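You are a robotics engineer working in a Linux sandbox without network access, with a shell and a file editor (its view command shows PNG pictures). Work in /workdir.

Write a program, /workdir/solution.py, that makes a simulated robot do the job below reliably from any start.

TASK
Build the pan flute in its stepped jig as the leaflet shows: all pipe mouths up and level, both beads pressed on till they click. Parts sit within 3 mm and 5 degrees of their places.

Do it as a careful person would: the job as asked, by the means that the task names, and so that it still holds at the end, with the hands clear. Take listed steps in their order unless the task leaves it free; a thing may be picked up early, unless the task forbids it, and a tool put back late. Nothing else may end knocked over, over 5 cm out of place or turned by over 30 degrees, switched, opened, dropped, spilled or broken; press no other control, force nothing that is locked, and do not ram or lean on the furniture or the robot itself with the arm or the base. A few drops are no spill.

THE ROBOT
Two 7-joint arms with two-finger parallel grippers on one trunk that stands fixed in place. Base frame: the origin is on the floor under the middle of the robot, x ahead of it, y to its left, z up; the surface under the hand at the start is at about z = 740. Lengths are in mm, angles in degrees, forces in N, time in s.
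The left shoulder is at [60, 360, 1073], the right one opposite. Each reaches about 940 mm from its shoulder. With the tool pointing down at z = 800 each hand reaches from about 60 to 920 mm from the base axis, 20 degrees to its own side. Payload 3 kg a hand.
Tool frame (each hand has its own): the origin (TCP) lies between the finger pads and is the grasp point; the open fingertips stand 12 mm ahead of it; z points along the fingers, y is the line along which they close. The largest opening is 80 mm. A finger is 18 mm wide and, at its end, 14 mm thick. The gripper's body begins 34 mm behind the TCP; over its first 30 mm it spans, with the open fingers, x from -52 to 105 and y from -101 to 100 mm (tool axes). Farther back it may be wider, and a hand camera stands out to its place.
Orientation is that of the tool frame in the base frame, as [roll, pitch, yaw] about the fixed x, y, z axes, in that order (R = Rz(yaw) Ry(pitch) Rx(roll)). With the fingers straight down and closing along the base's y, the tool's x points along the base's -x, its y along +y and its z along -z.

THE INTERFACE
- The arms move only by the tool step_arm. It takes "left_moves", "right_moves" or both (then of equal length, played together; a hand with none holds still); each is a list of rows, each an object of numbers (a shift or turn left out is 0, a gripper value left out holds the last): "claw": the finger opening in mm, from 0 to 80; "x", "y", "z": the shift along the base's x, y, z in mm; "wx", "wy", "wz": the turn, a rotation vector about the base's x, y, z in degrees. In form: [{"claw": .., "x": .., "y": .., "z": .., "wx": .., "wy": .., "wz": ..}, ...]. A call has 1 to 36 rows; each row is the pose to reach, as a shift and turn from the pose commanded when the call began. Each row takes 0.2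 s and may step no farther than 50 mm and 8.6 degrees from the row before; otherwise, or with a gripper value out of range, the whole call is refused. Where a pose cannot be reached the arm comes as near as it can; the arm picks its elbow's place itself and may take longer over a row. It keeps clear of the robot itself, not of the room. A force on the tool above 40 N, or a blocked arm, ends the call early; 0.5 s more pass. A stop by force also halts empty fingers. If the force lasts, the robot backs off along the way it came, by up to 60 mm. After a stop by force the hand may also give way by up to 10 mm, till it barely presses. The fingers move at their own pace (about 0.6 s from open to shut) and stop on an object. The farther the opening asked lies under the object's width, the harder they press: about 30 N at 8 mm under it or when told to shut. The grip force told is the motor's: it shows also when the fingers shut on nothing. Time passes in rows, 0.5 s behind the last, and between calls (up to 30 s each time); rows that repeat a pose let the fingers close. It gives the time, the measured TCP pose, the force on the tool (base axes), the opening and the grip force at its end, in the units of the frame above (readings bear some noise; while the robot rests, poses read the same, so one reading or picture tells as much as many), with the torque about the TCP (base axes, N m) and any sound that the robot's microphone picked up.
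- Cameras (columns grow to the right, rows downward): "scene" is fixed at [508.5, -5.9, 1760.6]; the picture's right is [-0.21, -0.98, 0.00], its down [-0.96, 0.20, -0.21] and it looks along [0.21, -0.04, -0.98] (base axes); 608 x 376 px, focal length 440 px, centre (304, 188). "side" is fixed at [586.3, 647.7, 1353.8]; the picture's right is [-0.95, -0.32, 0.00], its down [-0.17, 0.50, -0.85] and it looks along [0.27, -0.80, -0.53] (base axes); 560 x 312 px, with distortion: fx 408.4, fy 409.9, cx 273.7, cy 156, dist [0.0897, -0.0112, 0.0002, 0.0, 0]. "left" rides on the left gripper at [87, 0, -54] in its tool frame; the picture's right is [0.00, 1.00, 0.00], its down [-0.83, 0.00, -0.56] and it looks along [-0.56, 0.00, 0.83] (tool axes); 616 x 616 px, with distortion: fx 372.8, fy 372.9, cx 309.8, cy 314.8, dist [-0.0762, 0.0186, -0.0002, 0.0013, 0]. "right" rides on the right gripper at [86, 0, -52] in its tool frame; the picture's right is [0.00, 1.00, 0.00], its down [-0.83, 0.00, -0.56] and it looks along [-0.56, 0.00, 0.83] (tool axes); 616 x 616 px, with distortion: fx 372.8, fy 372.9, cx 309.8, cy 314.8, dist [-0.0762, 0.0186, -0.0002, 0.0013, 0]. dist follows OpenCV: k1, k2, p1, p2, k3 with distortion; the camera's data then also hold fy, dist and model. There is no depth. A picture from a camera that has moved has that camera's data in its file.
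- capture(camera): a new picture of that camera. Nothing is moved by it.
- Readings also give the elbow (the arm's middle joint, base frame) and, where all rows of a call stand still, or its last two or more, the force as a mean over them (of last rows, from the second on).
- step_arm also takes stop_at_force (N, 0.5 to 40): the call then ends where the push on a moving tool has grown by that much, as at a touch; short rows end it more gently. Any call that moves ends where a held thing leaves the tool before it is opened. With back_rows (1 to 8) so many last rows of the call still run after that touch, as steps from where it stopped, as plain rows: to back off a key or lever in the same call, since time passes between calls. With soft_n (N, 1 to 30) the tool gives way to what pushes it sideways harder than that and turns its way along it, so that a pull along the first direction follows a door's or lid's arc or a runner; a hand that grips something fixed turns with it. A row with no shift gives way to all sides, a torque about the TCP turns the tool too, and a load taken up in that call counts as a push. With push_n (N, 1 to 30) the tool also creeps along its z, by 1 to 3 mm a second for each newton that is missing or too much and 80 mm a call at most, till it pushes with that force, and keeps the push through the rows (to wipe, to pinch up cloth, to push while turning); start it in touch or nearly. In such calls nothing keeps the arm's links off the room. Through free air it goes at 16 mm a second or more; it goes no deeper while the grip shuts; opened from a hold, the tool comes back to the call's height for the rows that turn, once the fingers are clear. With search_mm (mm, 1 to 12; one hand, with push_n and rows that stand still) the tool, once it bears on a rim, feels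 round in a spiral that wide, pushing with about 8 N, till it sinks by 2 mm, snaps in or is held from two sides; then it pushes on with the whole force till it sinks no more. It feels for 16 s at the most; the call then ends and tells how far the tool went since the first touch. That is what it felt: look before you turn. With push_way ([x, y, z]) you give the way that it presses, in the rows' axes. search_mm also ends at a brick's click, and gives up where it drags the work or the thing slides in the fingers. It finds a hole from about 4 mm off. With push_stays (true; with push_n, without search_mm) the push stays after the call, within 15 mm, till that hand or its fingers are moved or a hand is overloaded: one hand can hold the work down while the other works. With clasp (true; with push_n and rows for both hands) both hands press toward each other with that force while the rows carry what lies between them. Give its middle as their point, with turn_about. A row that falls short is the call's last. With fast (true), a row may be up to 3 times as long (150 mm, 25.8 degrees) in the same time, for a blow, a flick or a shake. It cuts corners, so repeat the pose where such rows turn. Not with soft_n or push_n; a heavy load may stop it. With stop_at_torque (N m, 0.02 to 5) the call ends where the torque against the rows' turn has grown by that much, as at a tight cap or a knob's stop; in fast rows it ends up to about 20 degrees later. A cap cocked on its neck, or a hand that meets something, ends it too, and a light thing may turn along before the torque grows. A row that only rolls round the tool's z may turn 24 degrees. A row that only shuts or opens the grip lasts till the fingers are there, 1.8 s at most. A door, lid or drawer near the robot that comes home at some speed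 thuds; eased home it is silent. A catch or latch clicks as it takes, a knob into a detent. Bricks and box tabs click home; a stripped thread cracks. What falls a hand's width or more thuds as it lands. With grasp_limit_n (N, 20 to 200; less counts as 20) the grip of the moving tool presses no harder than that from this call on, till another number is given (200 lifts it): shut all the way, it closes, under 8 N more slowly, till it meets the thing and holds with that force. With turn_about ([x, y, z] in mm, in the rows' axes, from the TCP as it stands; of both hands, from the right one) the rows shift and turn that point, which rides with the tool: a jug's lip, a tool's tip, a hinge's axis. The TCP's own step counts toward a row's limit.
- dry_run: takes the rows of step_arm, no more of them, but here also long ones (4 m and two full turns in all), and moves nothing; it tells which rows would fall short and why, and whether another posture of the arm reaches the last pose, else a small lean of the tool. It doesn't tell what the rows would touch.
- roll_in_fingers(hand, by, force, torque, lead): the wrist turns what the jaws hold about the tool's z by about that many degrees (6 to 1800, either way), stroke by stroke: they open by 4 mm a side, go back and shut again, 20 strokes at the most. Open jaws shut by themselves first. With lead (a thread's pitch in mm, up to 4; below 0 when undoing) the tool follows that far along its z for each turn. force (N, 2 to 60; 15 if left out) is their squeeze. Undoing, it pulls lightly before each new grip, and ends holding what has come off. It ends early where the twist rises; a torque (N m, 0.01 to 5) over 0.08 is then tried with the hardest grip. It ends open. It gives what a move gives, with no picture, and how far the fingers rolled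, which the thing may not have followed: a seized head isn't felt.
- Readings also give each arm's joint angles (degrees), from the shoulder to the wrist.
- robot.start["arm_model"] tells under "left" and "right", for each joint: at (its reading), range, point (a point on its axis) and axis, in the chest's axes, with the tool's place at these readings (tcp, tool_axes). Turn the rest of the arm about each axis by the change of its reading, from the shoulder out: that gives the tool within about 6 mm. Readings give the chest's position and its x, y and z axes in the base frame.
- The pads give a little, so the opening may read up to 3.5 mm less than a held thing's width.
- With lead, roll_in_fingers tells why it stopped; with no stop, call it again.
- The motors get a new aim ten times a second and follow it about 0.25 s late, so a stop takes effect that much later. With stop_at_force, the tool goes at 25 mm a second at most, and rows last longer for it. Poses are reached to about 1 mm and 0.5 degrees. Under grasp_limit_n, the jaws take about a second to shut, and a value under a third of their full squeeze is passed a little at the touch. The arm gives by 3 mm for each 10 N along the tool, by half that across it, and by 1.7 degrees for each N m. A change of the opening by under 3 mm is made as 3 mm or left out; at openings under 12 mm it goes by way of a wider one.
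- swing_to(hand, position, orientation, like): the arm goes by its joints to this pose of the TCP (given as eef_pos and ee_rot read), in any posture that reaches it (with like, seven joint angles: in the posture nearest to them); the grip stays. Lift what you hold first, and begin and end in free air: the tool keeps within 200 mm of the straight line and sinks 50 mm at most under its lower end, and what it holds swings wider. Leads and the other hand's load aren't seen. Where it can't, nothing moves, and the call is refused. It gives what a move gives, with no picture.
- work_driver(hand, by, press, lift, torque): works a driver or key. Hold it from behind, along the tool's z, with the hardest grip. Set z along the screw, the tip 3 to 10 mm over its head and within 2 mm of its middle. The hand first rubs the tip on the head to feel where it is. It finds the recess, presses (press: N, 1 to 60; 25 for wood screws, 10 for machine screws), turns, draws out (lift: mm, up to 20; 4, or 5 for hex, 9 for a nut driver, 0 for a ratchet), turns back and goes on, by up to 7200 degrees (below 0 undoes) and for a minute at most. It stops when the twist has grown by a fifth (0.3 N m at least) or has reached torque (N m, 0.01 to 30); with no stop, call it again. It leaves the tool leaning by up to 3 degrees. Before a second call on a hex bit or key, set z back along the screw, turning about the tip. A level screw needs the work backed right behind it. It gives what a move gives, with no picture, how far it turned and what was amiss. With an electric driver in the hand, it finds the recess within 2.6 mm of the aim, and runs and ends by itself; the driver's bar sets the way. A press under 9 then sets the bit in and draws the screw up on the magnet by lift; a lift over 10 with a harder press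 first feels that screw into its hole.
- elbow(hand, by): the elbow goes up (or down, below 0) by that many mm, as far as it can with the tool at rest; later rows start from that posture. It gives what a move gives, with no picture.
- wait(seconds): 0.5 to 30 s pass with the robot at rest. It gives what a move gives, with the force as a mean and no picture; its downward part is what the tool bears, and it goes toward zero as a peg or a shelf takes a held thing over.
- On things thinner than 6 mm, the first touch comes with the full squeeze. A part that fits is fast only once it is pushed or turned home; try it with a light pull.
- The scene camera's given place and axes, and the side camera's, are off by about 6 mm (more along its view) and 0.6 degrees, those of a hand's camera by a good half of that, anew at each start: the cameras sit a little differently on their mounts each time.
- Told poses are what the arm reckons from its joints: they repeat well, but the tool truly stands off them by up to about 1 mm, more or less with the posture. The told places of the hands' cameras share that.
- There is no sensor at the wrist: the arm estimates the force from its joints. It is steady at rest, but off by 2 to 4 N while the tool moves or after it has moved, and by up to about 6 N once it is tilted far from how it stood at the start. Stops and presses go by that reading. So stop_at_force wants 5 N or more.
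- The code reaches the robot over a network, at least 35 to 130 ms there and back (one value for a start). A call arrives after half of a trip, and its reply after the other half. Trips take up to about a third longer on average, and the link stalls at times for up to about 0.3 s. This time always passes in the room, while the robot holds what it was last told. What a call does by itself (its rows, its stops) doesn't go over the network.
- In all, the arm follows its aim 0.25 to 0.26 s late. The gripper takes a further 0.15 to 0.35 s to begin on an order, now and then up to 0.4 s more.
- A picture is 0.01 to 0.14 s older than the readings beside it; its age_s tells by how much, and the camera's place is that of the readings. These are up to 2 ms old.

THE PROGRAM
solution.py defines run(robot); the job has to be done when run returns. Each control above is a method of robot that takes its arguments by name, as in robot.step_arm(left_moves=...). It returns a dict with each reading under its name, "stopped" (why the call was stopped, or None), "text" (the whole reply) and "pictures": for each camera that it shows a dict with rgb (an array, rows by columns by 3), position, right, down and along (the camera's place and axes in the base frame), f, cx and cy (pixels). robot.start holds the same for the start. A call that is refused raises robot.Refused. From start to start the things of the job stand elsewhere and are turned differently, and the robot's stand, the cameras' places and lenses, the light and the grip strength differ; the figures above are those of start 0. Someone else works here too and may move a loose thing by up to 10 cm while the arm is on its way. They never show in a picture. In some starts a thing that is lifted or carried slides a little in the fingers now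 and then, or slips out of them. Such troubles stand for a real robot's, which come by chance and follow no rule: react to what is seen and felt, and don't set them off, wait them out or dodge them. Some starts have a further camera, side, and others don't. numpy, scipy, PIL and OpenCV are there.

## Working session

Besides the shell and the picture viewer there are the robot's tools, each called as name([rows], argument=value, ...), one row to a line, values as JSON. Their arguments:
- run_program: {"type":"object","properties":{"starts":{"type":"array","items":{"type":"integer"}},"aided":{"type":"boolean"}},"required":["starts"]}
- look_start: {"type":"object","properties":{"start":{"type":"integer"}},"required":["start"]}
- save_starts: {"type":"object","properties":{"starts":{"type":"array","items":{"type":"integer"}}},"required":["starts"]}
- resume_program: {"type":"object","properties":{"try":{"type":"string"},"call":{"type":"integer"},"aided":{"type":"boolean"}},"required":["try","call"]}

Start 0 reads:
clock: 0.0
left_eef_pos: [512.9, 212.3, 1050.9]
left_ee_rot: [179.9, -0.1, 179.9]
left_wrist_force: [0.0, 0.0, 0.0]
left_moment: [0.0, 0.0, 0.0]
left_finger_gap: 80.1
left_finger_force: 0.0
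left_joint angles: [12.5, -10.8, 5.4, 133.9, 1.2, 57.0, 17.0]
left_elbow: [78.8, 348.1, 1399.0]
right_eef_pos: [595.7, -243.3, 1106.7]
right_ee_rot: [180.0, 0.0, -180.0]
right_wrist_force: [0.0, 0.0, 0.0]
right_moment: [0.0, 0.0, 0.0]
right_finger_gap: 80.1
right_finger_force: 0.0
right_joint angles: [7.4, -1.3, 4.9, 114.7, 0.1, 66.6, 12.2]
right_elbow: [132.8, -343.0, 1390.9]
chest position: [-0.0, 0.2, 1072.9]
chest axes: [[1.0, -0.0002, 0.0], [0.0002, 1.0, 0.0], [0.0, 0.0, 1.0]]
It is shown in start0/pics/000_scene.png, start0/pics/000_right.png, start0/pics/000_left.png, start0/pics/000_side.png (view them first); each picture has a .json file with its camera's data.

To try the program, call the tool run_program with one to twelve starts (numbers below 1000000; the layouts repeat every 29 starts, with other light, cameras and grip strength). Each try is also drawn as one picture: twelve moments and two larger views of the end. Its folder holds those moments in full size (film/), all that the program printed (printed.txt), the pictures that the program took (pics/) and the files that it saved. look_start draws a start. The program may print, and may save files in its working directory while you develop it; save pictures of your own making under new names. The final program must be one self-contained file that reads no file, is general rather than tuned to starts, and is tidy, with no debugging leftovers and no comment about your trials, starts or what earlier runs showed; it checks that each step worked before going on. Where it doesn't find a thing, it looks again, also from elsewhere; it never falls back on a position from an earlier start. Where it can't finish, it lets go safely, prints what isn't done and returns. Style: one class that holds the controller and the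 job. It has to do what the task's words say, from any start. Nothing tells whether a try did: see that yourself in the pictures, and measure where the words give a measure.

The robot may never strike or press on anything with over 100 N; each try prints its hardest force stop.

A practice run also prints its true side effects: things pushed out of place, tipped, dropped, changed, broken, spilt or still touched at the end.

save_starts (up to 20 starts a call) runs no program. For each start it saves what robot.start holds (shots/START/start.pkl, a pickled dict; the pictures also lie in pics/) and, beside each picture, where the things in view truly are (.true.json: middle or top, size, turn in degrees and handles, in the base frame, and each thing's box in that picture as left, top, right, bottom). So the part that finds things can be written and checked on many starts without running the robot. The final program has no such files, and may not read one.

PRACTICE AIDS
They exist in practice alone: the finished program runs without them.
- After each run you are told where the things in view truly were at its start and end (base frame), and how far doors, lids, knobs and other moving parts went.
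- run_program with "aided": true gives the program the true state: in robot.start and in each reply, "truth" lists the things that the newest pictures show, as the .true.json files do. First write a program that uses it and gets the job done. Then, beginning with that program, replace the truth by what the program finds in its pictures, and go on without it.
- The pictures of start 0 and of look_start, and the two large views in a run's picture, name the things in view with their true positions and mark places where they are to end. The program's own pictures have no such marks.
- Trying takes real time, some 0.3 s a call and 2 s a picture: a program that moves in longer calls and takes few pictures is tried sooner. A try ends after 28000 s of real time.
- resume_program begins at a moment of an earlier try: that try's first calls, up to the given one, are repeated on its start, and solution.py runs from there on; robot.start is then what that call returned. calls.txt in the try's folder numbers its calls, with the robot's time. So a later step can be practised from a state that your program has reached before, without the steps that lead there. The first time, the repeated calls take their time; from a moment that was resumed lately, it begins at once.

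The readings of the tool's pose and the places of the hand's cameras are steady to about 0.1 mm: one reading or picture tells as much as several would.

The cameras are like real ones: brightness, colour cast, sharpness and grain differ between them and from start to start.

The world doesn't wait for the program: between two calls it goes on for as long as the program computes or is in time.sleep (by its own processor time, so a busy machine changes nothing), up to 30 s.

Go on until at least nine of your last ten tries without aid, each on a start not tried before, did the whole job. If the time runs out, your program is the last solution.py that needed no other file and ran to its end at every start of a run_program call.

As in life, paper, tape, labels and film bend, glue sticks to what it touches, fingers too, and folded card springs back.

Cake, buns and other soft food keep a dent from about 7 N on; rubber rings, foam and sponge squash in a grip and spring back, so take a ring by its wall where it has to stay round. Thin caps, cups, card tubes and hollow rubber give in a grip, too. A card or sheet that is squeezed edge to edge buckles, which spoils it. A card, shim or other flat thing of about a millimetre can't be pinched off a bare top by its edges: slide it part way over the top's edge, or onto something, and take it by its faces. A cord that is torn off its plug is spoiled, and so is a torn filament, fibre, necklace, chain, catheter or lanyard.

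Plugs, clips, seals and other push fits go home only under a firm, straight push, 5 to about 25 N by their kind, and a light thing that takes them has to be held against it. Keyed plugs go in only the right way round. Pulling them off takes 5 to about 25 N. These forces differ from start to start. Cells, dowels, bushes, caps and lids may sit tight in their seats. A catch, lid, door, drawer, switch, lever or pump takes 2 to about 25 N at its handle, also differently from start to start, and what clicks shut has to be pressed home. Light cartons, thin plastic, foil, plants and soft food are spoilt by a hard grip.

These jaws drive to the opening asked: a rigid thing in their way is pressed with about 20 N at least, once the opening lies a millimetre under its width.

```bash
cd /workdir; ls -laR . | head -50; cat start0/pics/*.json; nproc; free -g
```

```text
.:
total 16
drwxr-xr-x  4 agent agent 4096 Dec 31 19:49 .
drwxr-xr-x 22 root  root  4096 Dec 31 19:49 ..
drwxr-xr-x  2 agent agent 4096 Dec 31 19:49 pics
drwxr-xr-x  3 agent agent 4096 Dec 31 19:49 start0

./pics:
total 8
drwxr-xr-x 2 agent agent 4096 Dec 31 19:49 .
drwxr-xr-x 4 agent agent 4096 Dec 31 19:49 ..

./start0:
total 12
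drwxr-xr-x 3 agent agent 4096 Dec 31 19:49 .
drwxr-xr-x 4 agent agent 4096 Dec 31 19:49 ..
drwxr-xr-x 2 agent agent 4096 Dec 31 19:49 pics

./start0/pics:
total 1952
drwxr-xr-x 2 agent agent   4096 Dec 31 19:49 .
drwxr-xr-x 3 agent agent   4096 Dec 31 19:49 ..
-rw-r--r-- 1 agent agent    272 Jan  1  1970 000_left.json
-rw-r--r-- 1 agent agent 532305 Jan  1  1970 000_left.png
-rw-r--r-- 1 agent agent    272 Jan  1  1970 000_right.json
-rw-r--r-- 1 agent agent 618911 Jan  1  1970 000_right.png
-rw-r--r-- 1 agent agent    192 Jan  1  1970 000_scene.json
-rw-r--r-- 1 agent agent 479442 Jan  1  1970 000_scene.png
-rw-r--r-- 1 agent agent    272 Jan  1  1970 000_side.json
-rw-r--r-- 1 agent agent 331919 Jan  1  1970 000_side.png
{"position": [425.8, 211.9, 1104.3], "right": [0.0031, 1.0, 0.0022], "down": [0.8283, -0.0039, 0.5602], "along": [0.5603, 0.0001, -0.8283], "f": 372.8, "cx": 309.8, "cy": 314.8, "fy": 372.9, "dist": [-0.0762, 0.0186, -0.0002, 0.0013, 0], "model": "radial", "age_s": 0.018}{"position": [509.1, -244.5, 1158.9], "right": [0.0009, 1.0, 0.001], "down": [0.8274, -0.0014, 0.5615], "along": [0.5615, 0.0003, -0.8274], "f": 372.8, "cx": 309.8, "cy": 314.8, "fy": 372.9, "dist": [-0.0762, 0.0186, -0.0002, 0.0013, 0], "model": "radial", "age_s": 0.042}{"position": [508.5, -5.9, 1760.6], "right": [-0.206, -0.9786, 0.0], "down": [-0.956, 0.2012, -0.2136], "along": [0.209, -0.044, -0.9769], "f": 440.2, "cx": 304.0, "cy": 188.0, "age_s": 0.039}{"position": [586.3, 647.7, 1353.8], "right": [-0.9484, -0.3171, 0.0], "down": [-0.1686, 0.5044, -0.8469], "along": [0.2685, -0.8032, -0.5318], "f": 408.4, "cx": 273.7, "cy": 156.0, "fy": 409.9, "dist": [0.0897, -0.0112, 0.0002, 0.0, 0], "model": "radial", "age_s": 0.044}2
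               total        used        free      shared  buff/cache   available
Mem:               3           0           3           0           0           3
Swap:              0           0           0
```

View /workdir/start0/pics/000_scene.png

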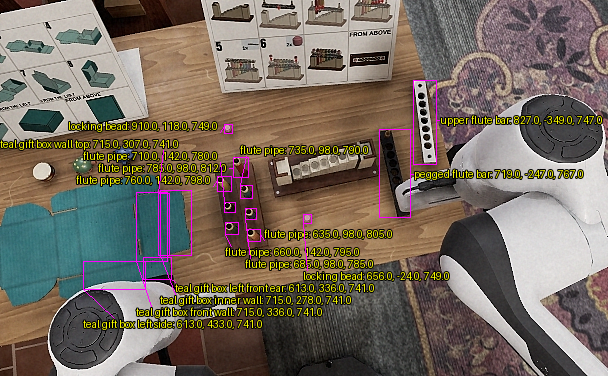

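View /workdir/start0/pics/000_right.png

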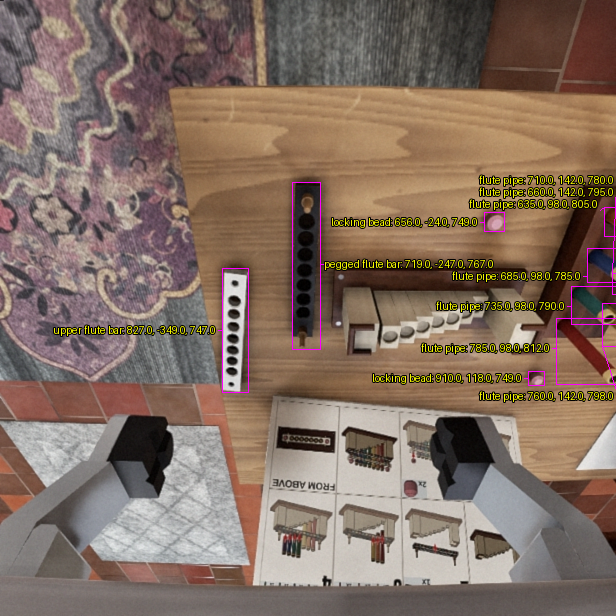

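View /workdir/start0/pics/000_left.png

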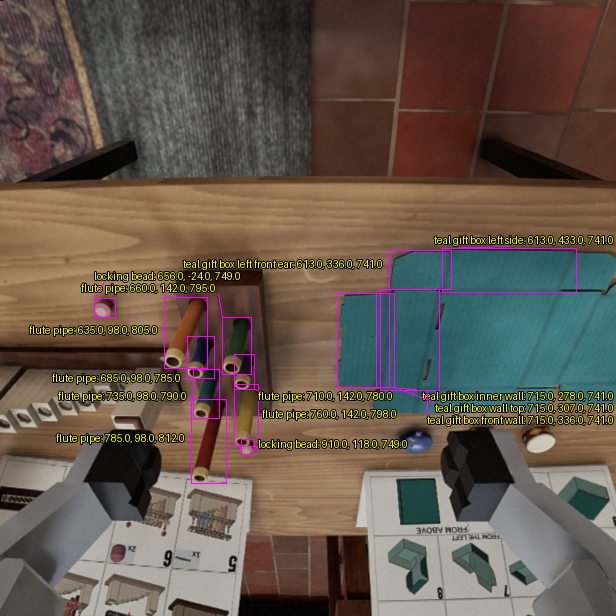

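View /workdir/start0/pics/000_side.png

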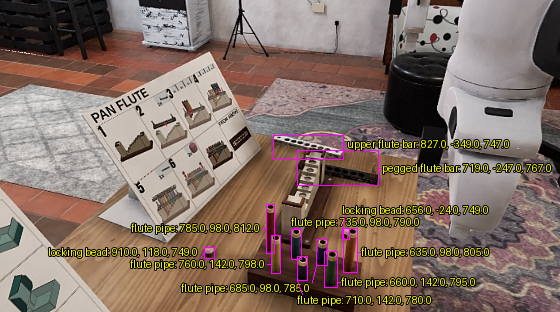

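save_starts(starts=[0,1,2,3,4,5,6,7,8,9,10,11,12,13,14,15,16,17,18,19])

```text
shots/0: start.pkl, pics/000_scene.true.json, pics/000_right.true.json, pics/000_left.true.json, pics/000_side.true.json
shots/1: start.pkl, pics/000_scene.true.json, pics/000_right.true.json, pics/000_left.true.json, pics/000_side.true.json
shots/2: start.pkl, pics/000_scene.true.json, pics/000_right.true.json, pics/000_left.true.json, pics/000_side.true.json
shots/3: start.pkl, pics/000_scene.true.json, pics/000_right.true.json, pics/000_left.true.json, pics/000_side.true.json
shots/4: start.pkl, pics/000_scene.true.json, pics/000_right.true.json, pics/000_left.true.json, pics/000_side.true.json
shots/5: start.pkl, pics/000_scene.true.json, pics/000_right.true.json, pics/000_left.true.json, pics/000_side.true.json
shots/6: start.pkl, pics/000_scene.true.json, pics/000_right.true.json, pics/000_left.true.json, pics/000_side.true.json
shots/7: start.pkl, pics/000_scene.true.json, pics/000_right.true.json, pics/000_left.true.json, pics/000_side.true.json
shots/8: start.pkl, pics/000_scene.true.json, pics/000_right.true.json, pics/000_left.true.json, pics/000_side.true.json
shots/9: start.pkl, pics/000_scene.true.json, pics/000_right.true.json, pics/000_left.true.json, pics/000_side.true.json
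shots/10: start.pkl, pics/000_scene.true.json, pics/000_right.true.json, pics/000_left.true.json, pics/000_side.true.json
shots/11: start.pkl, pics/000_scene.true.json, pics/000_right.true.json, pics/000_left.true.json, pics/000_side.true.json
shots/12: start.pkl, pics/000_scene.true.json, pics/000_right.true.json, pics/000_left.true.json, pics/000_side.true.json
shots/13: start.pkl, pics/000_scene.true.json, pics/000_right.true.json, pics/000_left.true.json, pics/000_side.true.json
shots/14: start.pkl, pics/000_scene.true.json, pics/000_right.true.json, pics/000_left.true.json, pics/000_side.true.json
shots/15: start.pkl, pics/000_scene.true.json, pics/000_right.true.json, pics/000_left.true.json, pics/000_side.true.json
shots/16: start.pkl, pics/000_scene.true.json, pics/000_right.true.json, pics/000_left.true.json, pics/000_side.true.json
shots/17: start.pkl, pics/000_scene.true.json, pics/000_right.true.json, pics/000_left.true.json, pics/000_side.true.json
shots/18: start.pkl, pics/000_scene.true.json, pics/000_right.true.json, pics/000_left.true.json, pics/000_side.true.json
shots/19: start.pkl, pics/000_scene.true.json, pics/000_right.true.json, pics/000_left.true.json, pics/000_side.true.json
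```

```bash
cd /workdir; ls shots/0 shots/0/pics; cat shots/0/pics/000_scene.true.json; echo; python3 -c "
import pickle
s=pickle.load(open('shots/0/start.pkl','rb'))
for k,v in s.items():
    if k=='pictures':
        for c,p in v.items(): print(c,{a:(b.shape if hasattr(b,'shape') and b.ndim==3 else b) for a,b in p.items()})
    else: print(k,v)
"; python3 -V; python3 -c "import cv2,scipy,numpy;print(cv2.__version__,scipy.__version__,numpy.__version__)"; pip list 2>/dev/null
```

```text
shots/0:
pics
start.pkl

shots/0/pics:
000_left.json
000_left.png
000_left.true.json
000_right.json
000_right.png
000_right.true.json
000_scene.json
000_scene.png
000_scene.true.json
000_side.json
000_side.png
000_side.true.json
{"time_s": 0.0, "things": [{"name": "pegged flute bar", "centre": [719.0, -247.0, 767.0], "size": [208.0, 28.0, 54.0], "yaw": -2.0, "tilt": 0, "foot_top_z": [740.0, 794.0], "box": [379, 129, 410, 217]}, {"name": "upper flute bar", "centre": [827.0, -349.0, 747.0], "size": [208.0, 28.0, 14.0], "yaw": -8.0, "tilt": 0, "foot_top_z": [740.0, 754.0], "box": [413, 80, 436, 164]}, {"name": "flute pipe", "centre": [785.0, 98.0, 812.0], "size": [16.0, 16.0, 135.0], "yaw": -90.0, "tilt": 0, "foot_top_z": [745.0, 880.0], "box": [233, 157, 248, 177]}, {"name": "flute pipe", "centre": [635.0, 98.0, 805.0], "size": [16.0, 16.0, 120.0], "yaw": -90.0, "tilt": 0, "foot_top_z": [745.0, 865.0], "box": [247, 229, 260, 241]}, {"name": "flute pipe", "centre": [760.0, 142.0, 798.0], "size": [16.0, 16.0, 107.0], "yaw": -90.0, "tilt": 0, "foot_top_z": [745.0, 852.0], "box": [217, 176, 231, 191]}, {"name": "flute pipe", "centre": [660.0, 142.0, 795.0], "size": [16.0, 16.0, 100.0], "yaw": -90.0, "tilt": 0, "foot_top_z": [745.0, 845.0], "box": [225, 222, 238, 234]}, {"name": "flute pipe",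 "centre": [735.0, 98.0, 790.0], "size": [16.0, 16.0, 90.0], "yaw": -90.0, "tilt": 0, "foot_top_z": [745.0, 835.0], "box": [240, 185, 252, 198]}, {"name": "flute pipe", "centre": [685.0, 98.0, 785.0], "size": [16.0, 16.0, 80.0], "yaw": -90.0, "tilt": 0, "foot_top_z": [745.0, 825.0], "box": [245, 208, 256, 219]}, {"name": "flute pipe", "centre": [710.0, 142.0, 780.0], "size": [16.0, 16.0, 71.0], "yaw": -90.0, "tilt": 0, "foot_top_z": [745.0, 816.0], "box": [224, 202, 235, 212]}, {"name": "locking bead", "centre": [910.0, 118.0, 749.0], "size": [19.0, 19.0, 17.0], "yaw": 25.0, "tilt": 0, "foot_top_z": [740.0, 757.0], "box": [224, 124, 232, 133]}, {"name": "locking bead", "centre": [656.0, -24.0, 749.0], "size": [19.0, 19.0, 17.0], "yaw": 157.0, "tilt": 0, "foot_top_z": [740.0, 757.0], "box": [303, 214, 311, 223]}, {"name": "teal gift box left front ear", "centre": [613.0, 336.0, 741.0], "handles": [[623.0, 313.0, 741.0]], "moves": "turns", "axis": [-1.0, 0.0, 0.0], "pivot": [612.0, 365.0, 741.0], "now": -0.0, "shut_open": [90.0, 0.0], "box": [143, 257, 171, 279]}, {"name": "teal gift box inner wall", "centre": [715.0, 278.0, 741.0], "handles": [[715.0, 261.0, 741.0]], "moves": "turns", "axis": [-1.0, 0.0, 0.0], "pivot": [715.0, 304.0, 741.0], "now": -0.0, "shut_open": [90.0, 0.0], "box": [160, 190, 191, 255]}, {"name": "teal gift box wall top", "centre": [715.0, 307.0, 741.0], "moves": "turns", "axis": [-1.0, 0.0, 0.0], "pivot": [715.0, 311.0, 741.0], "now": -0.0, "shut_open": [90.0, 0.0], "box": [158, 193, 169, 255]}, {"name": "teal gift box front wall", "centre": [715.0, 336.0, 741.0], "moves": "turns", "axis": [-1.0, 0.0, 0.0], "pivot": [715.0, 362.0, 741.0], "now": -0.0, "shut_open": [90.0, 0.0], "box": [136, 192, 167, 261]}, {"name": "teal gift box left side", "centre":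 [613.0, 433.0, 741.0], "moves": "turns", "axis": [0.0, 1.0, 0.0], "pivot": [639.0, 433.0, 741.0], "now": -0.0, "shut_open": [90.0, 0.0], "box": [83, 261, 145, 289]}]}
stopped None
text clock: 0.0
left_eef_pos: [512.9, 212.3, 1050.9]
left_ee_rot: [179.9, -0.1, 179.9]
left_wrist_force: [0.0, 0.0, 0.0]
left_moment: [0.0, 0.0, 0.0]
left_finger_gap: 80.1
left_finger_force: 0.0
left_joint angles: [12.5, -10.8, 5.4, 133.9, 1.2, 57.0, 17.0]
left_elbow: [78.8, 348.1, 1399.0]
right_eef_pos: [595.7, -243.3, 1106.7]
right_ee_rot: [180.0, 0.0, -180.0]
right_wrist_force: [0.0, 0.0, 0.0]
right_moment: [0.0, 0.0, 0.0]
right_finger_gap: 80.1
right_finger_force: 0.0
right_joint angles: [7.4, -1.3, 4.9, 114.7, 0.1, 66.6, 12.2]
right_elbow: [132.8, -343.0, 1390.9]
chest position: [-0.0, 0.2, 1072.9]
chest axes: [[1.0, -0.0002, 0.0], [0.0002, 1.0, 0.0], [0.0, 0.0, 1.0]]
clock 0.0
left_eef_pos [512.9, 212.3, 1050.9]
left_ee_rot [179.9, -0.1, 179.9]
left_wrist_force [0.0, 0.0, 0.0]
left_moment [0.0, 0.0, 0.0]
left_finger_gap 80.1
left_finger_force 0.0
left_joint angles [12.5, -10.8, 5.4, 133.9, 1.2, 57.0, 17.0]
left_elbow [78.8, 348.1, 1399.0]
right_eef_pos [595.7, -243.3, 1106.7]
right_ee_rot [180.0, 0.0, -180.0]
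right_wrist_force [0.0, 0.0, 0.0]
right_moment [0.0, 0.0, 0.0]
right_finger_gap 80.1
right_finger_force 0.0
right_joint angles [7.4, -1.3, 4.9, 114.7, 0.1, 66.6, 12.2]
right_elbow [132.8, -343.0, 1390.9]
chest position [-0.0, 0.2, 1072.9]
chest axes [[1.0, -0.0002, 0.0], [0.0002, 1.0, 0.0], [0.0, 0.0, 1.0]]
scene {'position': array([ 508.5,   -5.9, 1760.6]), 'right': array([-0.206 , -0.9786,  0.    ]), 'down': array([-0.956 ,  0.2012, -0.2136]), 'along': array([ 0.209 , -0.044 , -0.9769]), 'f': 440.2, 'cx': 304.0, 'cy': 188.0, 'age_s': 0.039, 'rgb': (376, 608, 3)}
right {'position': array([ 509.1, -244.5, 1158.9]), 'right': array([9.e-04, 1.e+00, 1.e-03]), 'down': array([ 0.8274, -0.0014,  0.5615]), 'along': array([ 5.615e-01,  3.000e-04, -8.274e-01]), 'f': 372.8, 'cx': 309.8, 'cy': 314.8, 'fy': 372.9, 'dist': array([-0.0762,  0.0186, -0.0002,  0.0013,  0.    ]), 'model': 'radial', 'age_s': 0.042, 'rgb': (616, 616, 3)}
left {'position': array([ 425.8,  211.9, 1104.3]), 'right': array([0.0031, 1.    , 0.0022]), 'down': array([ 0.8283, -0.0039,  0.5602]), 'along': array([ 5.603e-01,  1.000e-04, -8.283e-01]), 'f': 372.8, 'cx': 309.8, 'cy': 314.8, 'fy': 372.9, 'dist': array([-0.0762,  0.0186, -0.0002,  0.0013,  0.    ]), 'model': 'radial', 'age_s': 0.018, 'rgb': (616, 616, 3)}
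side {'position': array([ 586.3,  647.7, 1353.8]), 'right': array([-0.9484, -0.3171,  0.    ]), 'down': array([-0.1686,  0.5044, -0.8469]), 'along': array([ 0.2685, -0.8032, -0.5318]), 'f': 408.4, 'cx': 273.7, 'cy': 156.0, 'fy': 409.9, 'dist': array([ 0.0897, -0.0112,  0.0002,  0.    ,  0.    ]), 'model': 'radial', 'age_s': 0.044, 'rgb': (312, 560, 3)}
arm_model {'left': {'at': [12.49, -10.82, 5.4, 133.92, 1.18, 56.97, 17.02], 'range': [[-164.0, 164.0], [-99.0, 99.0], [-164.0, 164.0], [6.0, 174.0], [-164.0, 164.0], [-33.0, 179.0], [-209.0, 119.0]], 'point': [[60.0, 360.0, 0.0], [60.0, 360.0, 0.0], [2.1, 372.8, 310.4], [79.1, 347.8, 325.8], [429.0, 238.1, 184.9], [429.0, 238.1, 184.9], [512.9, 212.3, 77.8]], 'axis': [[0.0, 0.0, -1.0], [0.2163, 0.9763, 0.0], [0.1833, -0.0406, -0.9822], [0.3055, 0.952, 0.0177], [-0.8002, 0.2467, 0.5467], [0.2949, 0.9555, 0.0005], [0.0017, -0.001, 1.0]], 'slides': [False, False, False, False, False, False, False], 'tcp': [512.7, 212.4, -22.2], 'tool_axes': [[-1.0, 0.0023, 0.0017], [0.0023, 1.0, 0.001], [-0.0017, 0.001, -1.0]]}, 'right': {'at': [7.37, -1.3, 4.88, 114.74, 0.13, 66.57, 12.21], 'range': [[-164.0, 164.0], [-99.0, 99.0], [-164.0, 164.0], [6.0, 174.0], [-164.0, 164.0], [-33.0, 179.0], [-209.0, 119.0]], 'point': [[60.0, -360.0, 0.0], [60.0, -360.0, 0.0], [52.9, -360.9, 315.9], [133.5, -343.4, 317.8], [509.9, -261.9, 240.7], [509.9, -261.9, 240.7], [595.9, -243.3, 133.7]], 'axis': [[0.0, 0.0, 1.0], [-0.1283, 0.9917, 0.0], [-0.0225, -0.0029, 0.9997], [-0.2121, 0.9772, -0.0019], [0.8967, 0.1939, -0.3978], [-0.2113, 0.9774, 0.0001], [-0.0002, 0.0001, -1.0]], 'slides': [False, False, False, False, False, False, False], 'tcp': [595.8, -243.3, 33.7], 'tool_axes': [[-1.0, 0.0003, 0.0002], [0.0003, 1.0, 0.0001], [-0.0002, 0.0001, -1.0]]}}
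Python 3.13.15
4.12.0 1.16.1 2.3.5
```

save_starts(starts=[20,21,22,23,24,25,26,27,28])

```text
shots/20: start.pkl, pics/000_scene.true.json, pics/000_right.true.json, pics/000_left.true.json, pics/000_side.true.json
shots/21: start.pkl, pics/000_scene.true.json, pics/000_right.true.json, pics/000_left.true.json, pics/000_side.true.json
shots/22: start.pkl, pics/000_scene.true.json, pics/000_right.true.json, pics/000_left.true.json, pics/000_side.true.json
shots/23: start.pkl, pics/000_scene.true.json, pics/000_right.true.json, pics/000_left.true.json, pics/000_side.true.json
shots/24: start.pkl, pics/000_scene.true.json, pics/000_right.true.json, pics/000_left.true.json, pics/000_side.true.json
shots/25: start.pkl, pics/000_scene.true.json, pics/000_right.true.json, pics/000_left.true.json, pics/000_side.true.json
shots/26: start.pkl, pics/000_scene.true.json, pics/000_right.true.json, pics/000_left.true.json, pics/000_side.true.json
shots/27: start.pkl, pics/000_scene.true.json, pics/000_right.true.json, pics/000_left.true.json, pics/000_side.true.json
shots/28: start.pkl, pics/000_scene.true.json, pics/000_right.true.json, pics/000_left.true.json, pics/000_side.true.json
```

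```bash
cd /workdir; mkdir -p dev v; cat > dev/summ.py <<'E'
import json,glob,pickle
for s in range(29):
    th={}
    for f in glob.glob(f'shots/{s}/pics/*.true.json'):
        for t in json.load(open(f))['things']:
            th[(t['name'],tuple(t.get('centre',t.get('top',[]))))]=t
    st=pickle.load(open(f'shots/{s}/start.pkl','rb'))
    print('==',s,list(st['pictures']),st['left_eef_pos'],st['right_eef_pos'],st['left_ee_rot'],st['chest position'])
    oth=set()
    for (n,c),t in sorted(th.items()):
        if 'flute' in n or 'bead' in n: print('   ',n,c,t.get('size'),t.get('yaw'),t.get('tilt'),t.get('foot_top_z'))
        else: oth.add(n)
    print('    other:',sorted(oth)[:6])
E
python3 dev/summ.py > dev/summ.txt; head -120 dev/summ.txt; grep == dev/summ.txt
python3 -c "
from PIL import Image
for k in range(2):
    im=Image.new('RGB',(608*3,376*5))
    for i in range(15):
        s=k*15+i
        if s<29:
            a=Image.open(f'shots/{s}/pics/000_scene.png'); im.paste(a,((i%3)*608,(i//3)*376))
    im.save(f'v/scenes{k}.png')
"
```

```text
== 0 ['scene', 'right', 'left', 'side'] [512.9, 212.3, 1050.9] [595.7, -243.3, 1106.7] [179.9, -0.1, 179.9] [-0.0, 0.2, 1072.9]
    flute pipe (635.0, 98.0, 805.0) [16.0, 16.0, 120.0] -90.0 0 [745.0, 865.0]
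    flute pipe (660.0, 142.0, 795.0) [16.0, 16.0, 100.0] -90.0 0 [745.0, 845.0]
    flute pipe (685.0, 98.0, 785.0) [16.0, 16.0, 80.0] -90.0 0 [745.0, 825.0]
    flute pipe (710.0, 142.0, 780.0) [16.0, 16.0, 71.0] -90.0 0 [745.0, 816.0]
    flute pipe (735.0, 98.0, 790.0) [16.0, 16.0, 90.0] -90.0 0 [745.0, 835.0]
    flute pipe (760.0, 142.0, 798.0) [16.0, 16.0, 107.0] -90.0 0 [745.0, 852.0]
    flute pipe (785.0, 98.0, 812.0) [16.0, 16.0, 135.0] -90.0 0 [745.0, 880.0]
    locking bead (656.0, -24.0, 749.0) [19.0, 19.0, 17.0] 157.0 0 [740.0, 757.0]
    locking bead (910.0, 118.0, 749.0) [19.0, 19.0, 17.0] 25.0 0 [740.0, 757.0]
    pegged flute bar (719.0, -247.0, 767.0) [208.0, 28.0, 54.0] -2.0 0 [740.0, 794.0]
    upper flute bar (827.0, -349.0, 747.0) [208.0, 28.0, 14.0] -8.0 0 [740.0, 754.0]
    other: ['teal gift box front wall', 'teal gift box inner wall', 'teal gift box left front ear', 'teal gift box left side', 'teal gift box wall top']
== 1 ['scene', 'right', 'left', 'side'] [547.4, 350.2, 1031.3] [659.9, -200.6, 1077.1] [-180.0, -0.1, -179.9] [-0.0, 0.0, 1073.1]
    flute pipe (635.0, 148.0, 805.0) [16.0, 16.0, 120.0] -90.0 0 [745.0, 865.0]
    flute pipe (660.0, 192.0, 795.0) [16.0, 16.0, 100.0] -90.0 0 [745.0, 845.0]
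    flute pipe (685.0, 148.0, 785.0) [16.0, 16.0, 80.0] -90.0 0 [745.0, 825.0]
    flute pipe (710.0, 192.0, 780.0) [16.0, 16.0, 71.0] -90.0 0 [745.0, 816.0]
    flute pipe (735.0, 148.0, 790.0) [16.0, 16.0, 90.0] -90.0 0 [745.0, 835.0]
    flute pipe (760.0, 192.0, 798.0) [16.0, 16.0, 107.0] -90.0 0 [745.0, 852.0]
    flute pipe (785.0, 148.0, 812.0) [16.0, 16.0, 135.0] -90.0 0 [745.0, 880.0]
    locking bead (624.0, -51.0, 749.0) [19.0, 19.0, 17.0] 125.0 0 [740.0, 757.0]
    locking bead (671.0, -92.0, 749.0) [19.0, 19.0, 17.0] 146.0 0 [740.0, 757.0]
    pegged flute bar (672.0, -205.0, 767.0) [208.0, 28.0, 54.0] 0.0 0 [740.0, 794.0]
    upper flute bar (770.0, -269.0, 747.0) [208.0, 28.0, 14.0] -177.0 0 [740.0, 754.0]
    other: ['teal gift box front wall', 'teal gift box inner wall', 'teal gift box left front ear', 'teal gift box left side', 'teal gift box wall top']
== 2 ['scene', 'right', 'left', 'side'] [546.8, 154.3, 1124.0] [498.6, -187.6, 1024.9] [-180.0, 0.0, 180.0] [-0.1, 0.0, 1072.9]
    flute pipe (635.0, 48.0, 805.0) [16.0, 16.0, 120.0] -90.0 0 [745.0, 865.0]
    flute pipe (660.0, 92.0, 795.0) [16.0, 16.0, 100.0] -90.0 0 [745.0, 845.0]
    flute pipe (685.0, 48.0, 785.0) [16.0, 16.0, 80.0] -90.0 0 [745.0, 825.0]
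    flute pipe (710.0, 92.0, 780.0) [16.0, 16.0, 71.0] -90.0 0 [745.0, 816.0]
    flute pipe (735.0, 48.0, 790.0) [16.0, 16.0, 90.0] -90.0 0 [745.0, 835.0]
    flute pipe (760.0, 92.0, 798.0) [16.0, 16.0, 107.0] -90.0 0 [745.0, 852.0]
    flute pipe (785.0, 48.0, 812.0) [16.0, 16.0, 135.0] -90.0 0 [745.0, 880.0]
    locking bead (658.0, -77.0, 749.0) [19.0, 19.0, 17.0] -22.0 0 [740.0, 757.0]
    locking bead (690.0, -155.0, 749.0) [19.0, 19.0, 17.0] -169.0 0 [740.0, 757.0]
    pegged flute bar (588.0, -242.0, 767.0) [208.0, 28.0, 54.0] -102.0 0 [740.0, 794.0]
    upper flute bar (767.0, -328.0, 747.0) [208.0, 28.0, 14.0] 47.0 0 [740.0, 754.0]
    other: ['teal gift box front wall', 'teal gift box inner wall', 'teal gift box left front ear', 'teal gift box wall top']
== 3 ['scene', 'right', 'left', 'side'] [514.7, 336.3, 1122.2] [580.4, -110.9, 1039.9] [-180.0, 0.0, -180.0] [-0.0, 0.0, 1072.9]
    flute pipe (635.0, 148.0, 805.0) [16.0, 16.0, 120.0] -90.0 0 [745.0, 865.0]
    flute pipe (660.0, 192.0, 795.0) [16.0, 16.0, 100.0] -90.0 0 [745.0, 845.0]
    flute pipe (685.0, 148.0, 785.0) [16.0, 16.0, 80.0] -90.0 0 [745.0, 825.0]
    flute pipe (710.0, 192.0, 780.0) [16.0, 16.0, 71.0] -90.0 0 [745.0, 816.0]
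    flute pipe (735.0, 148.0, 790.0) [16.0, 16.0, 90.0] -90.0 0 [745.0, 835.0]
    flute pipe (760.0, 192.0, 798.0) [16.0, 16.0, 107.0] -90.0 0 [745.0, 852.0]
    flute pipe (785.0, 148.0, 812.0) [16.0, 16.0, 135.0] -90.0 0 [745.0, 880.0]
    locking bead (816.0, 98.0, 749.0) [19.0, 19.0, 17.0] -89.0 0 [740.0, 757.0]
    locking bead (837.0, -61.0, 749.0) [19.0, 19.0, 17.0] 9.0 0 [740.0, 757.0]
    pegged flute bar (626.0, 35.0, 767.0) [208.0, 28.0, 54.0] -36.0 0 [740.0, 794.0]
    upper flute bar (745.0, -251.0, 747.0) [208.0, 28.0, 14.0] 161.0 0 [740.0, 754.0]
    other: ['teal gift box front wall', 'teal gift box inner wall', 'teal gift box left front ear', 'teal gift box left side', 'teal gift box wall top']
== 4 ['scene', 'right', 'left', 'side'] [545.6, 168.8, 1042.1] [480.5, -288.3, 1127.6] [180.0, 0.0, 180.0] [0.1, -0.1, 1073.1]
    flute pipe (698.0, -85.0, 812.0) [16.0, 16.0, 135.0] -180.0 0 [745.0, 880.0]
    flute pipe (698.0, -35.0, 790.0) [16.0, 16.0, 90.0] 180.0 0 [745.0, 835.0]
    flute pipe (698.0, 15.0, 785.0) [16.0, 16.0, 80.0] 180.0 0 [745.0, 825.0]
    flute pipe (698.0, 65.0, 805.0) [16.0, 16.0, 120.0] 180.0 0 [745.0, 865.0]
    flute pipe (742.0, -60.0, 798.0) [16.0, 16.0, 107.0] 180.0 0 [745.0, 852.0]
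    flute pipe (742.0, -10.0, 780.0) [16.0, 16.0, 71.0] 180.0 0 [745.0, 816.0]
    flute pipe (742.0, 40.0, 795.0) [16.0, 16.0, 100.0] 180.0 0 [745.0, 845.0]
    locking bead (390.0, 86.0, 749.0) [19.0, 19.0, 17.0] -65.0 0 [740.0, 757.0]
    locking bead (595.0, 80.0, 749.0) [19.0, 19.0, 17.0] -51.0 0 [740.0, 757.0]
    pegged flute bar (359.0, -63.0, 767.0) [208.0, 28.0, 54.0] -93.0 0 [740.0, 794.0]
    upper flute bar (271.0, -44.0, 747.0) [208.0, 28.0, 14.0] -91.0 0 [740.0, 754.0]
    other: ['leaflet']
== 5 ['scene', 'right', 'left', 'side'] [528.6, 157.7, 1067.5] [534.8, -226.9, 1087.3] [180.0, 0.0, -180.0] [-0.1, 0.1, 1073.1]
    flute pipe (698.0, -85.0, 812.0) [16.0, 16.0, 135.0] 180.0 0 [745.0, 880.0]
    flute pipe (698.0, -35.0, 790.0) [16.0, 16.0, 90.0] 180.0 0 [745.0, 835.0]
    flute pipe (698.0, 15.0, 785.0) [16.0, 16.0, 80.0] 180.0 0 [745.0, 825.0]
    flute pipe (698.0, 65.0, 805.0) [16.0, 16.0, 120.0] 180.0 0 [745.0, 865.0]
    flute pipe (742.0, -60.0, 798.0) [16.0, 16.0, 107.0] 180.0 0 [745.0, 852.0]
    flute pipe (742.0, -10.0, 780.0) [16.0, 16.0, 71.0] 180.0 0 [745.0, 816.0]
    flute pipe (742.0, 40.0, 795.0) [16.0, 16.0, 100.0] 180.0 0 [745.0, 845.0]
    locking bead (368.0, -122.0, 749.0) [19.0, 19.0, 17.0] -169.0 0 [740.0, 757.0]
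    locking bead (496.0, 127.0, 749.0) [19.0, 19.0, 17.0] 31.0 0 [740.0, 757.0]
    pegged flute bar (493.0, 50.0, 767.0) [208.0, 28.0, 54.0] 167.0 0 [740.0, 794.0]
    upper flute bar (312.0, 43.0, 747.0) [208.0, 28.0, 14.0] -107.0 0 [740.0, 754.0]
    other: ['leaflet']
== 6 ['scene', 'right', 'left', 'side'] [612.9, 297.5, 1026.2] [532.4, -142.9, 1126.0] [179.9, -0.1, -179.9] [-0.0, -0.0, 1073.1]
    flute pipe (635.0, 148.0, 805.0) [16.0, 16.0, 120.0] -90.0 0 [745.0, 865.0]
    flute pipe (660.0, 192.0, 795.0) [16.0, 16.0, 100.0] -90.0 0 [745.0, 845.0]
    flute pipe (685.0, 148.0, 785.0) [16.0, 16.0, 80.0] -90.0 0 [745.0, 825.0]
    flute pipe (710.0, 192.0, 780.0) [16.0, 16.0, 71.0] -90.0 0 [745.0, 816.0]
    flute pipe (735.0, 148.0, 790.0) [16.0, 16.0, 90.0] -90.0 0 [745.0, 835.0]
    flute pipe (760.0, 192.0, 798.0) [16.0, 16.0, 107.0] -90.0 0 [745.0, 852.0]
    flute pipe (785.0, 148.0, 812.0) [16.0, 16.0, 135.0] -90.0 0 [745.0, 880.0]
    locking bead (566.0, -24.0, 749.0) [19.0, 19.0, 17.0] -163.0 0 [740.0, 757.0]
    locking bead (652.0, 30.0, 749.0) [19.0, 19.0, 17.0] -101.0 0 [740.0, 757.0]
    pegged flute bar (658.0, -214.0, 767.0) [208.0, 28.0, 54.0] 178.0 0 [740.0, 794.0]
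    upper flute bar (650.0, -288.0, 747.0) [208.0, 28.0, 14.0] 5.0 0 [740.0, 754.0]
    other: ['teal gift box front wall', 'teal gift box inner wall', 'teal gift box left front ear', 'teal gift box left side', 'teal gift box wall top']
== 7 ['scene', 'right', 'left', 'side'] [625.3, 276.3, 1057.8] [544.3, -185.3, 1023.4] [180.0, 0.0, 179.9] [-0.0, 0.1, 1073.0]
    flute pipe (698.0, 15.0, 812.0) [16.0, 16.0, 135.0] 180.0 0 [745.0, 880.0]
    flute pipe (698.0, 65.0, 790.0) [16.0, 16.0, 90.0] 180.0 0 [745.0, 835.0]
    flute pipe (698.0, 115.0, 785.0) [16.0, 16.0, 80.0] 180.0 0 [745.0, 825.0]
    flute pipe (698.0, 165.0, 805.0) [16.0, 16.0, 120.0] 180.0 0 [745.0, 865.0]
    flute pipe (742.0, 40.0, 798.0) [16.0, 16.0, 107.0] 180.0 0 [745.0, 852.0]
    flute pipe (742.0, 90.0, 780.0) [16.0, 16.0, 71.0] 180.0 0 [745.0, 816.0]
    flute pipe (742.0, 140.0, 795.0) [16.0, 16.0, 100.0] 180.0 0 [745.0, 845.0]
    locking bead (534.0, -72.0, 749.0) [19.0, 19.0, 17.0] -53.0 0 [740.0, 757.0]
    locking bead (657.0, -91.0, 749.0) [19.0, 19.0, 17.0] -168.0 0 [740.0, 757.0]
    pegged flute bar (439.0, 153.0, 767.0) [208.0, 28.0, 54.0] 12.0 0 [740.0, 794.0]
    upper flute bar (267.0, 129.0, 747.0) [208.0, 28.0, 14.0] -84.0 0 [740.0, 754.0]
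    other: ['leaflet', 'teal gift box inner wall']
== 8 ['scene', 'right', 'left', 'side'] [446.1, 260.4, 1079.8] [633.9, -190.4, 1059.4] [-180.0, 0.0, 179.9] [0.1, -0.1, 1073.1]
    flute pipe (635.0, 98.0, 805.0) [16.0, 16.0, 120.0] -90.0 0 [745.0, 865.0]
    flute pipe (660.0, 142.0, 795.0) [16.0, 16.0, 100.0] -90.0 0 [745.0, 845.0]
    flute pipe (685.0, 98.0, 785.0) [16.0, 16.0, 80.0] -90.0 0 [745.0, 825.0]
    flute pipe (710.0, 142.0, 780.0) [16.0, 16.0, 71.0] -90.0 0 [745.0, 816.0]
    flute pipe (735.0, 98.0, 790.0) [16.0, 16.0, 90.0] -90.0 0 [745.0, 835.0]
    flute pipe (760.0, 142.0, 798.0) [16.0, 16.0, 107.0] -90.0 0 [745.0, 852.0]
    flute pipe (785.0, 98.0, 812.0) [16.0, 16.0, 135.0] -90.0 0 [745.0, 880.0]
    locking bead (602.0, -143.0, 749.0) [19.0, 19.0, 17.0] 112.0 0 [740.0, 757.0]
    locking bead (688.0, -149.0, 749.0) [19.0, 19.0, 17.0] 124.0 0 [740.0, 757.0]
    pegged flute bar (847.0, -71.0, 767.0) [208.0, 28.0, 54.0] 103.0 0 [740.0, 794.0]
    upper flute bar (714.0, -293.0, 747.0) [208.0, 28.0, 14.0] -42.0 0 [740.0, 754.0]
    other: ['teal gift box front wall', 'teal gift box inner wall', 'teal gift box left front ear', 'teal gift box left side', 'teal gift box wall top']
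== 9 ['scene', 'right', 'left', 'side'] [540.4, 267.8, 1072.2] [594.3, -224.8, 1084.6] [-180.0, 0.0, 180.0] [0.0, 0.0, 1073.0]
    flute pipe (635.0, 98.0, 805.0) [16.0, 16.0, 120.0] -90.0 0 [745.0, 865.0]
    flute pipe (660.0, 142.0, 795.0) [16.0, 16.0, 100.0] -90.0 0 [745.0, 845.0]
== 0 ['scene', 'right', 'left', 'side'] [512.9, 212.3, 1050.9] [595.7, -243.3, 1106.7] [179.9, -0.1, 179.9] [-0.0, 0.2, 1072.9]
== 1 ['scene', 'right', 'left', 'side'] [547.4, 350.2, 1031.3] [659.9, -200.6, 1077.1] [-180.0, -0.1, -179.9] [-0.0, 0.0, 1073.1]
== 2 ['scene', 'right', 'left', 'side'] [546.8, 154.3, 1124.0] [498.6, -187.6, 1024.9] [-180.0, 0.0, 180.0] [-0.1, 0.0, 1072.9]
== 3 ['scene', 'right', 'left', 'side'] [514.7, 336.3, 1122.2] [580.4, -110.9, 1039.9] [-180.0, 0.0, -180.0] [-0.0, 0.0, 1072.9]
== 4 ['scene', 'right', 'left', 'side'] [545.6, 168.8, 1042.1] [480.5, -288.3, 1127.6] [180.0, 0.0, 180.0] [0.1, -0.1, 1073.1]
== 5 ['scene', 'right', 'left', 'side'] [528.6, 157.7, 1067.5] [534.8, -226.9, 1087.3] [180.0, 0.0, -180.0] [-0.1, 0.1, 1073.1]
== 6 ['scene', 'right', 'left', 'side'] [612.9, 297.5, 1026.2] [532.4, -142.9, 1126.0] [179.9, -0.1, -179.9] [-0.0, -0.0, 1073.1]
== 7 ['scene', 'right', 'left', 'side'] [625.3, 276.3, 1057.8] [544.3, -185.3, 1023.4] [180.0, 0.0, 179.9] [-0.0, 0.1, 1073.0]
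== 8 ['scene', 'right', 'left', 'side'] [446.1, 260.4, 1079.8] [633.9, -190.4, 1059.4] [-180.0, 0.0, 179.9] [0.1, -0.1, 1073.1]
== 9 ['scene', 'right', 'left', 'side'] [540.4, 267.8, 1072.2] [594.3, -224.8, 1084.6] [-180.0, 0.0, 180.0] [0.0, 0.0, 1073.0]
== 10 ['scene', 'right', 'left', 'side'] [457.6, 253.6, 1129.9] [631.6, -232.2, 1128.3] [-180.0, 0.1, 179.9] [0.1, -0.2, 1073.1]
== 11 ['scene', 'right', 'left', 'side'] [559.2, 344.5, 1104.2] [638.9, -176.7, 1122.1] [-179.9, 0.0, -180.0] [-0.0, -0.1, 1073.0]
== 12 ['scene', 'right', 'left', 'side'] [565.9, 285.1, 1070.4] [628.4, -188.1, 1069.0] [179.9, 0.1, 179.8] [-0.1, -0.1, 1073.0]
== 13 ['scene', 'right', 'left', 'side'] [592.2, 187.6, 1091.6] [525.0, -277.7, 1104.0] [180.0, 0.0, 180.0] [-0.0, -0.1, 1073.1]
== 14 ['scene', 'right', 'left', 'side'] [494.5, 219.2, 1075.3] [498.0, -169.4, 1019.1] [180.0, 0.0, -179.9] [-0.1, -0.0, 1072.9]
== 15 ['scene', 'right', 'left', 'side'] [486.6, 187.5, 1088.8] [527.5, -261.5, 1083.6] [-180.0, 0.0, 179.9] [0.1, -0.1, 1073.2]
== 16 ['scene', 'right', 'left', 'side'] [620.4, 234.4, 1128.4] [616.7, -315.5, 1025.5] [-180.0, 0.0, 179.9] [0.1, 0.2, 1073.1]
== 17 ['scene', 'right', 'left', 'side'] [665.4, 201.1, 1065.1] [487.0, -203.5, 1056.4] [-180.0, 0.0, -180.0] [0.0, 0.1, 1072.9]
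== 18 ['scene', 'right', 'left', 'side'] [568.9, 270.9, 1127.8] [524.2, -218.7, 1055.8] [-180.0, 0.0, 180.0] [0.1, -0.1, 1072.9]
== 19 ['scene', 'right', 'left', 'side'] [580.2, 258.5, 1106.7] [523.7, -192.2, 1050.4] [-180.0, 0.1, -179.9] [-0.1, 0.0, 1073.0]
== 20 ['scene', 'right', 'left', 'side'] [541.1, 383.0, 1059.7] [553.4, -138.7, 1067.2] [-180.0, 0.0, 180.0] [0.3, -0.1, 1073.1]
== 21 ['scene', 'right', 'left', 'side'] [586.5, 116.7, 1121.6] [488.9, -321.1, 1057.7] [180.0, 0.0, -180.0] [-0.1, -0.3, 1072.8]
== 22 ['scene', 'right', 'left', 'side'] [607.2, 308.5, 1127.6] [534.6, -288.1, 1070.2] [180.0, -0.1, 180.0] [-0.0, 0.0, 1072.9]
== 23 ['scene', 'right', 'left', 'side'] [550.1, 273.4, 1082.9] [660.3, -150.9, 1099.4] [-180.0, -0.1, 180.0] [-0.0, 0.0, 1073.0]
== 24 ['scene', 'right', 'left', 'side'] [648.2, 240.3, 1088.4] [539.9, -220.4, 1056.8] [-180.0, 0.0, 179.9] [0.0, 0.0, 1072.8]
== 25 ['scene', 'right', 'left', 'side'] [640.0, 211.1, 1105.7] [468.0, -295.1, 1026.8] [-180.0, 0.0, -180.0] [0.1, -0.0, 1073.0]
== 26 ['scene', 'right', 'left', 'side'] [569.2, 241.9, 1086.6] [575.6, -189.9, 1056.5] [179.8, 0.0, 179.6] [-0.0, -0.2, 1073.1]
== 27 ['scene', 'right', 'left', 'side'] [536.6, 212.2, 1127.5] [483.9, -230.5, 1073.0] [-180.0, 0.1, -179.9] [0.2, 0.1, 1073.2]
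== 28 ['scene', 'right', 'left', 'side'] [664.5, 193.3, 1103.7] [612.1, -299.3, 1058.4] [-180.0, 0.0, -180.0] [0.1, 0.1, 1073.2]
```

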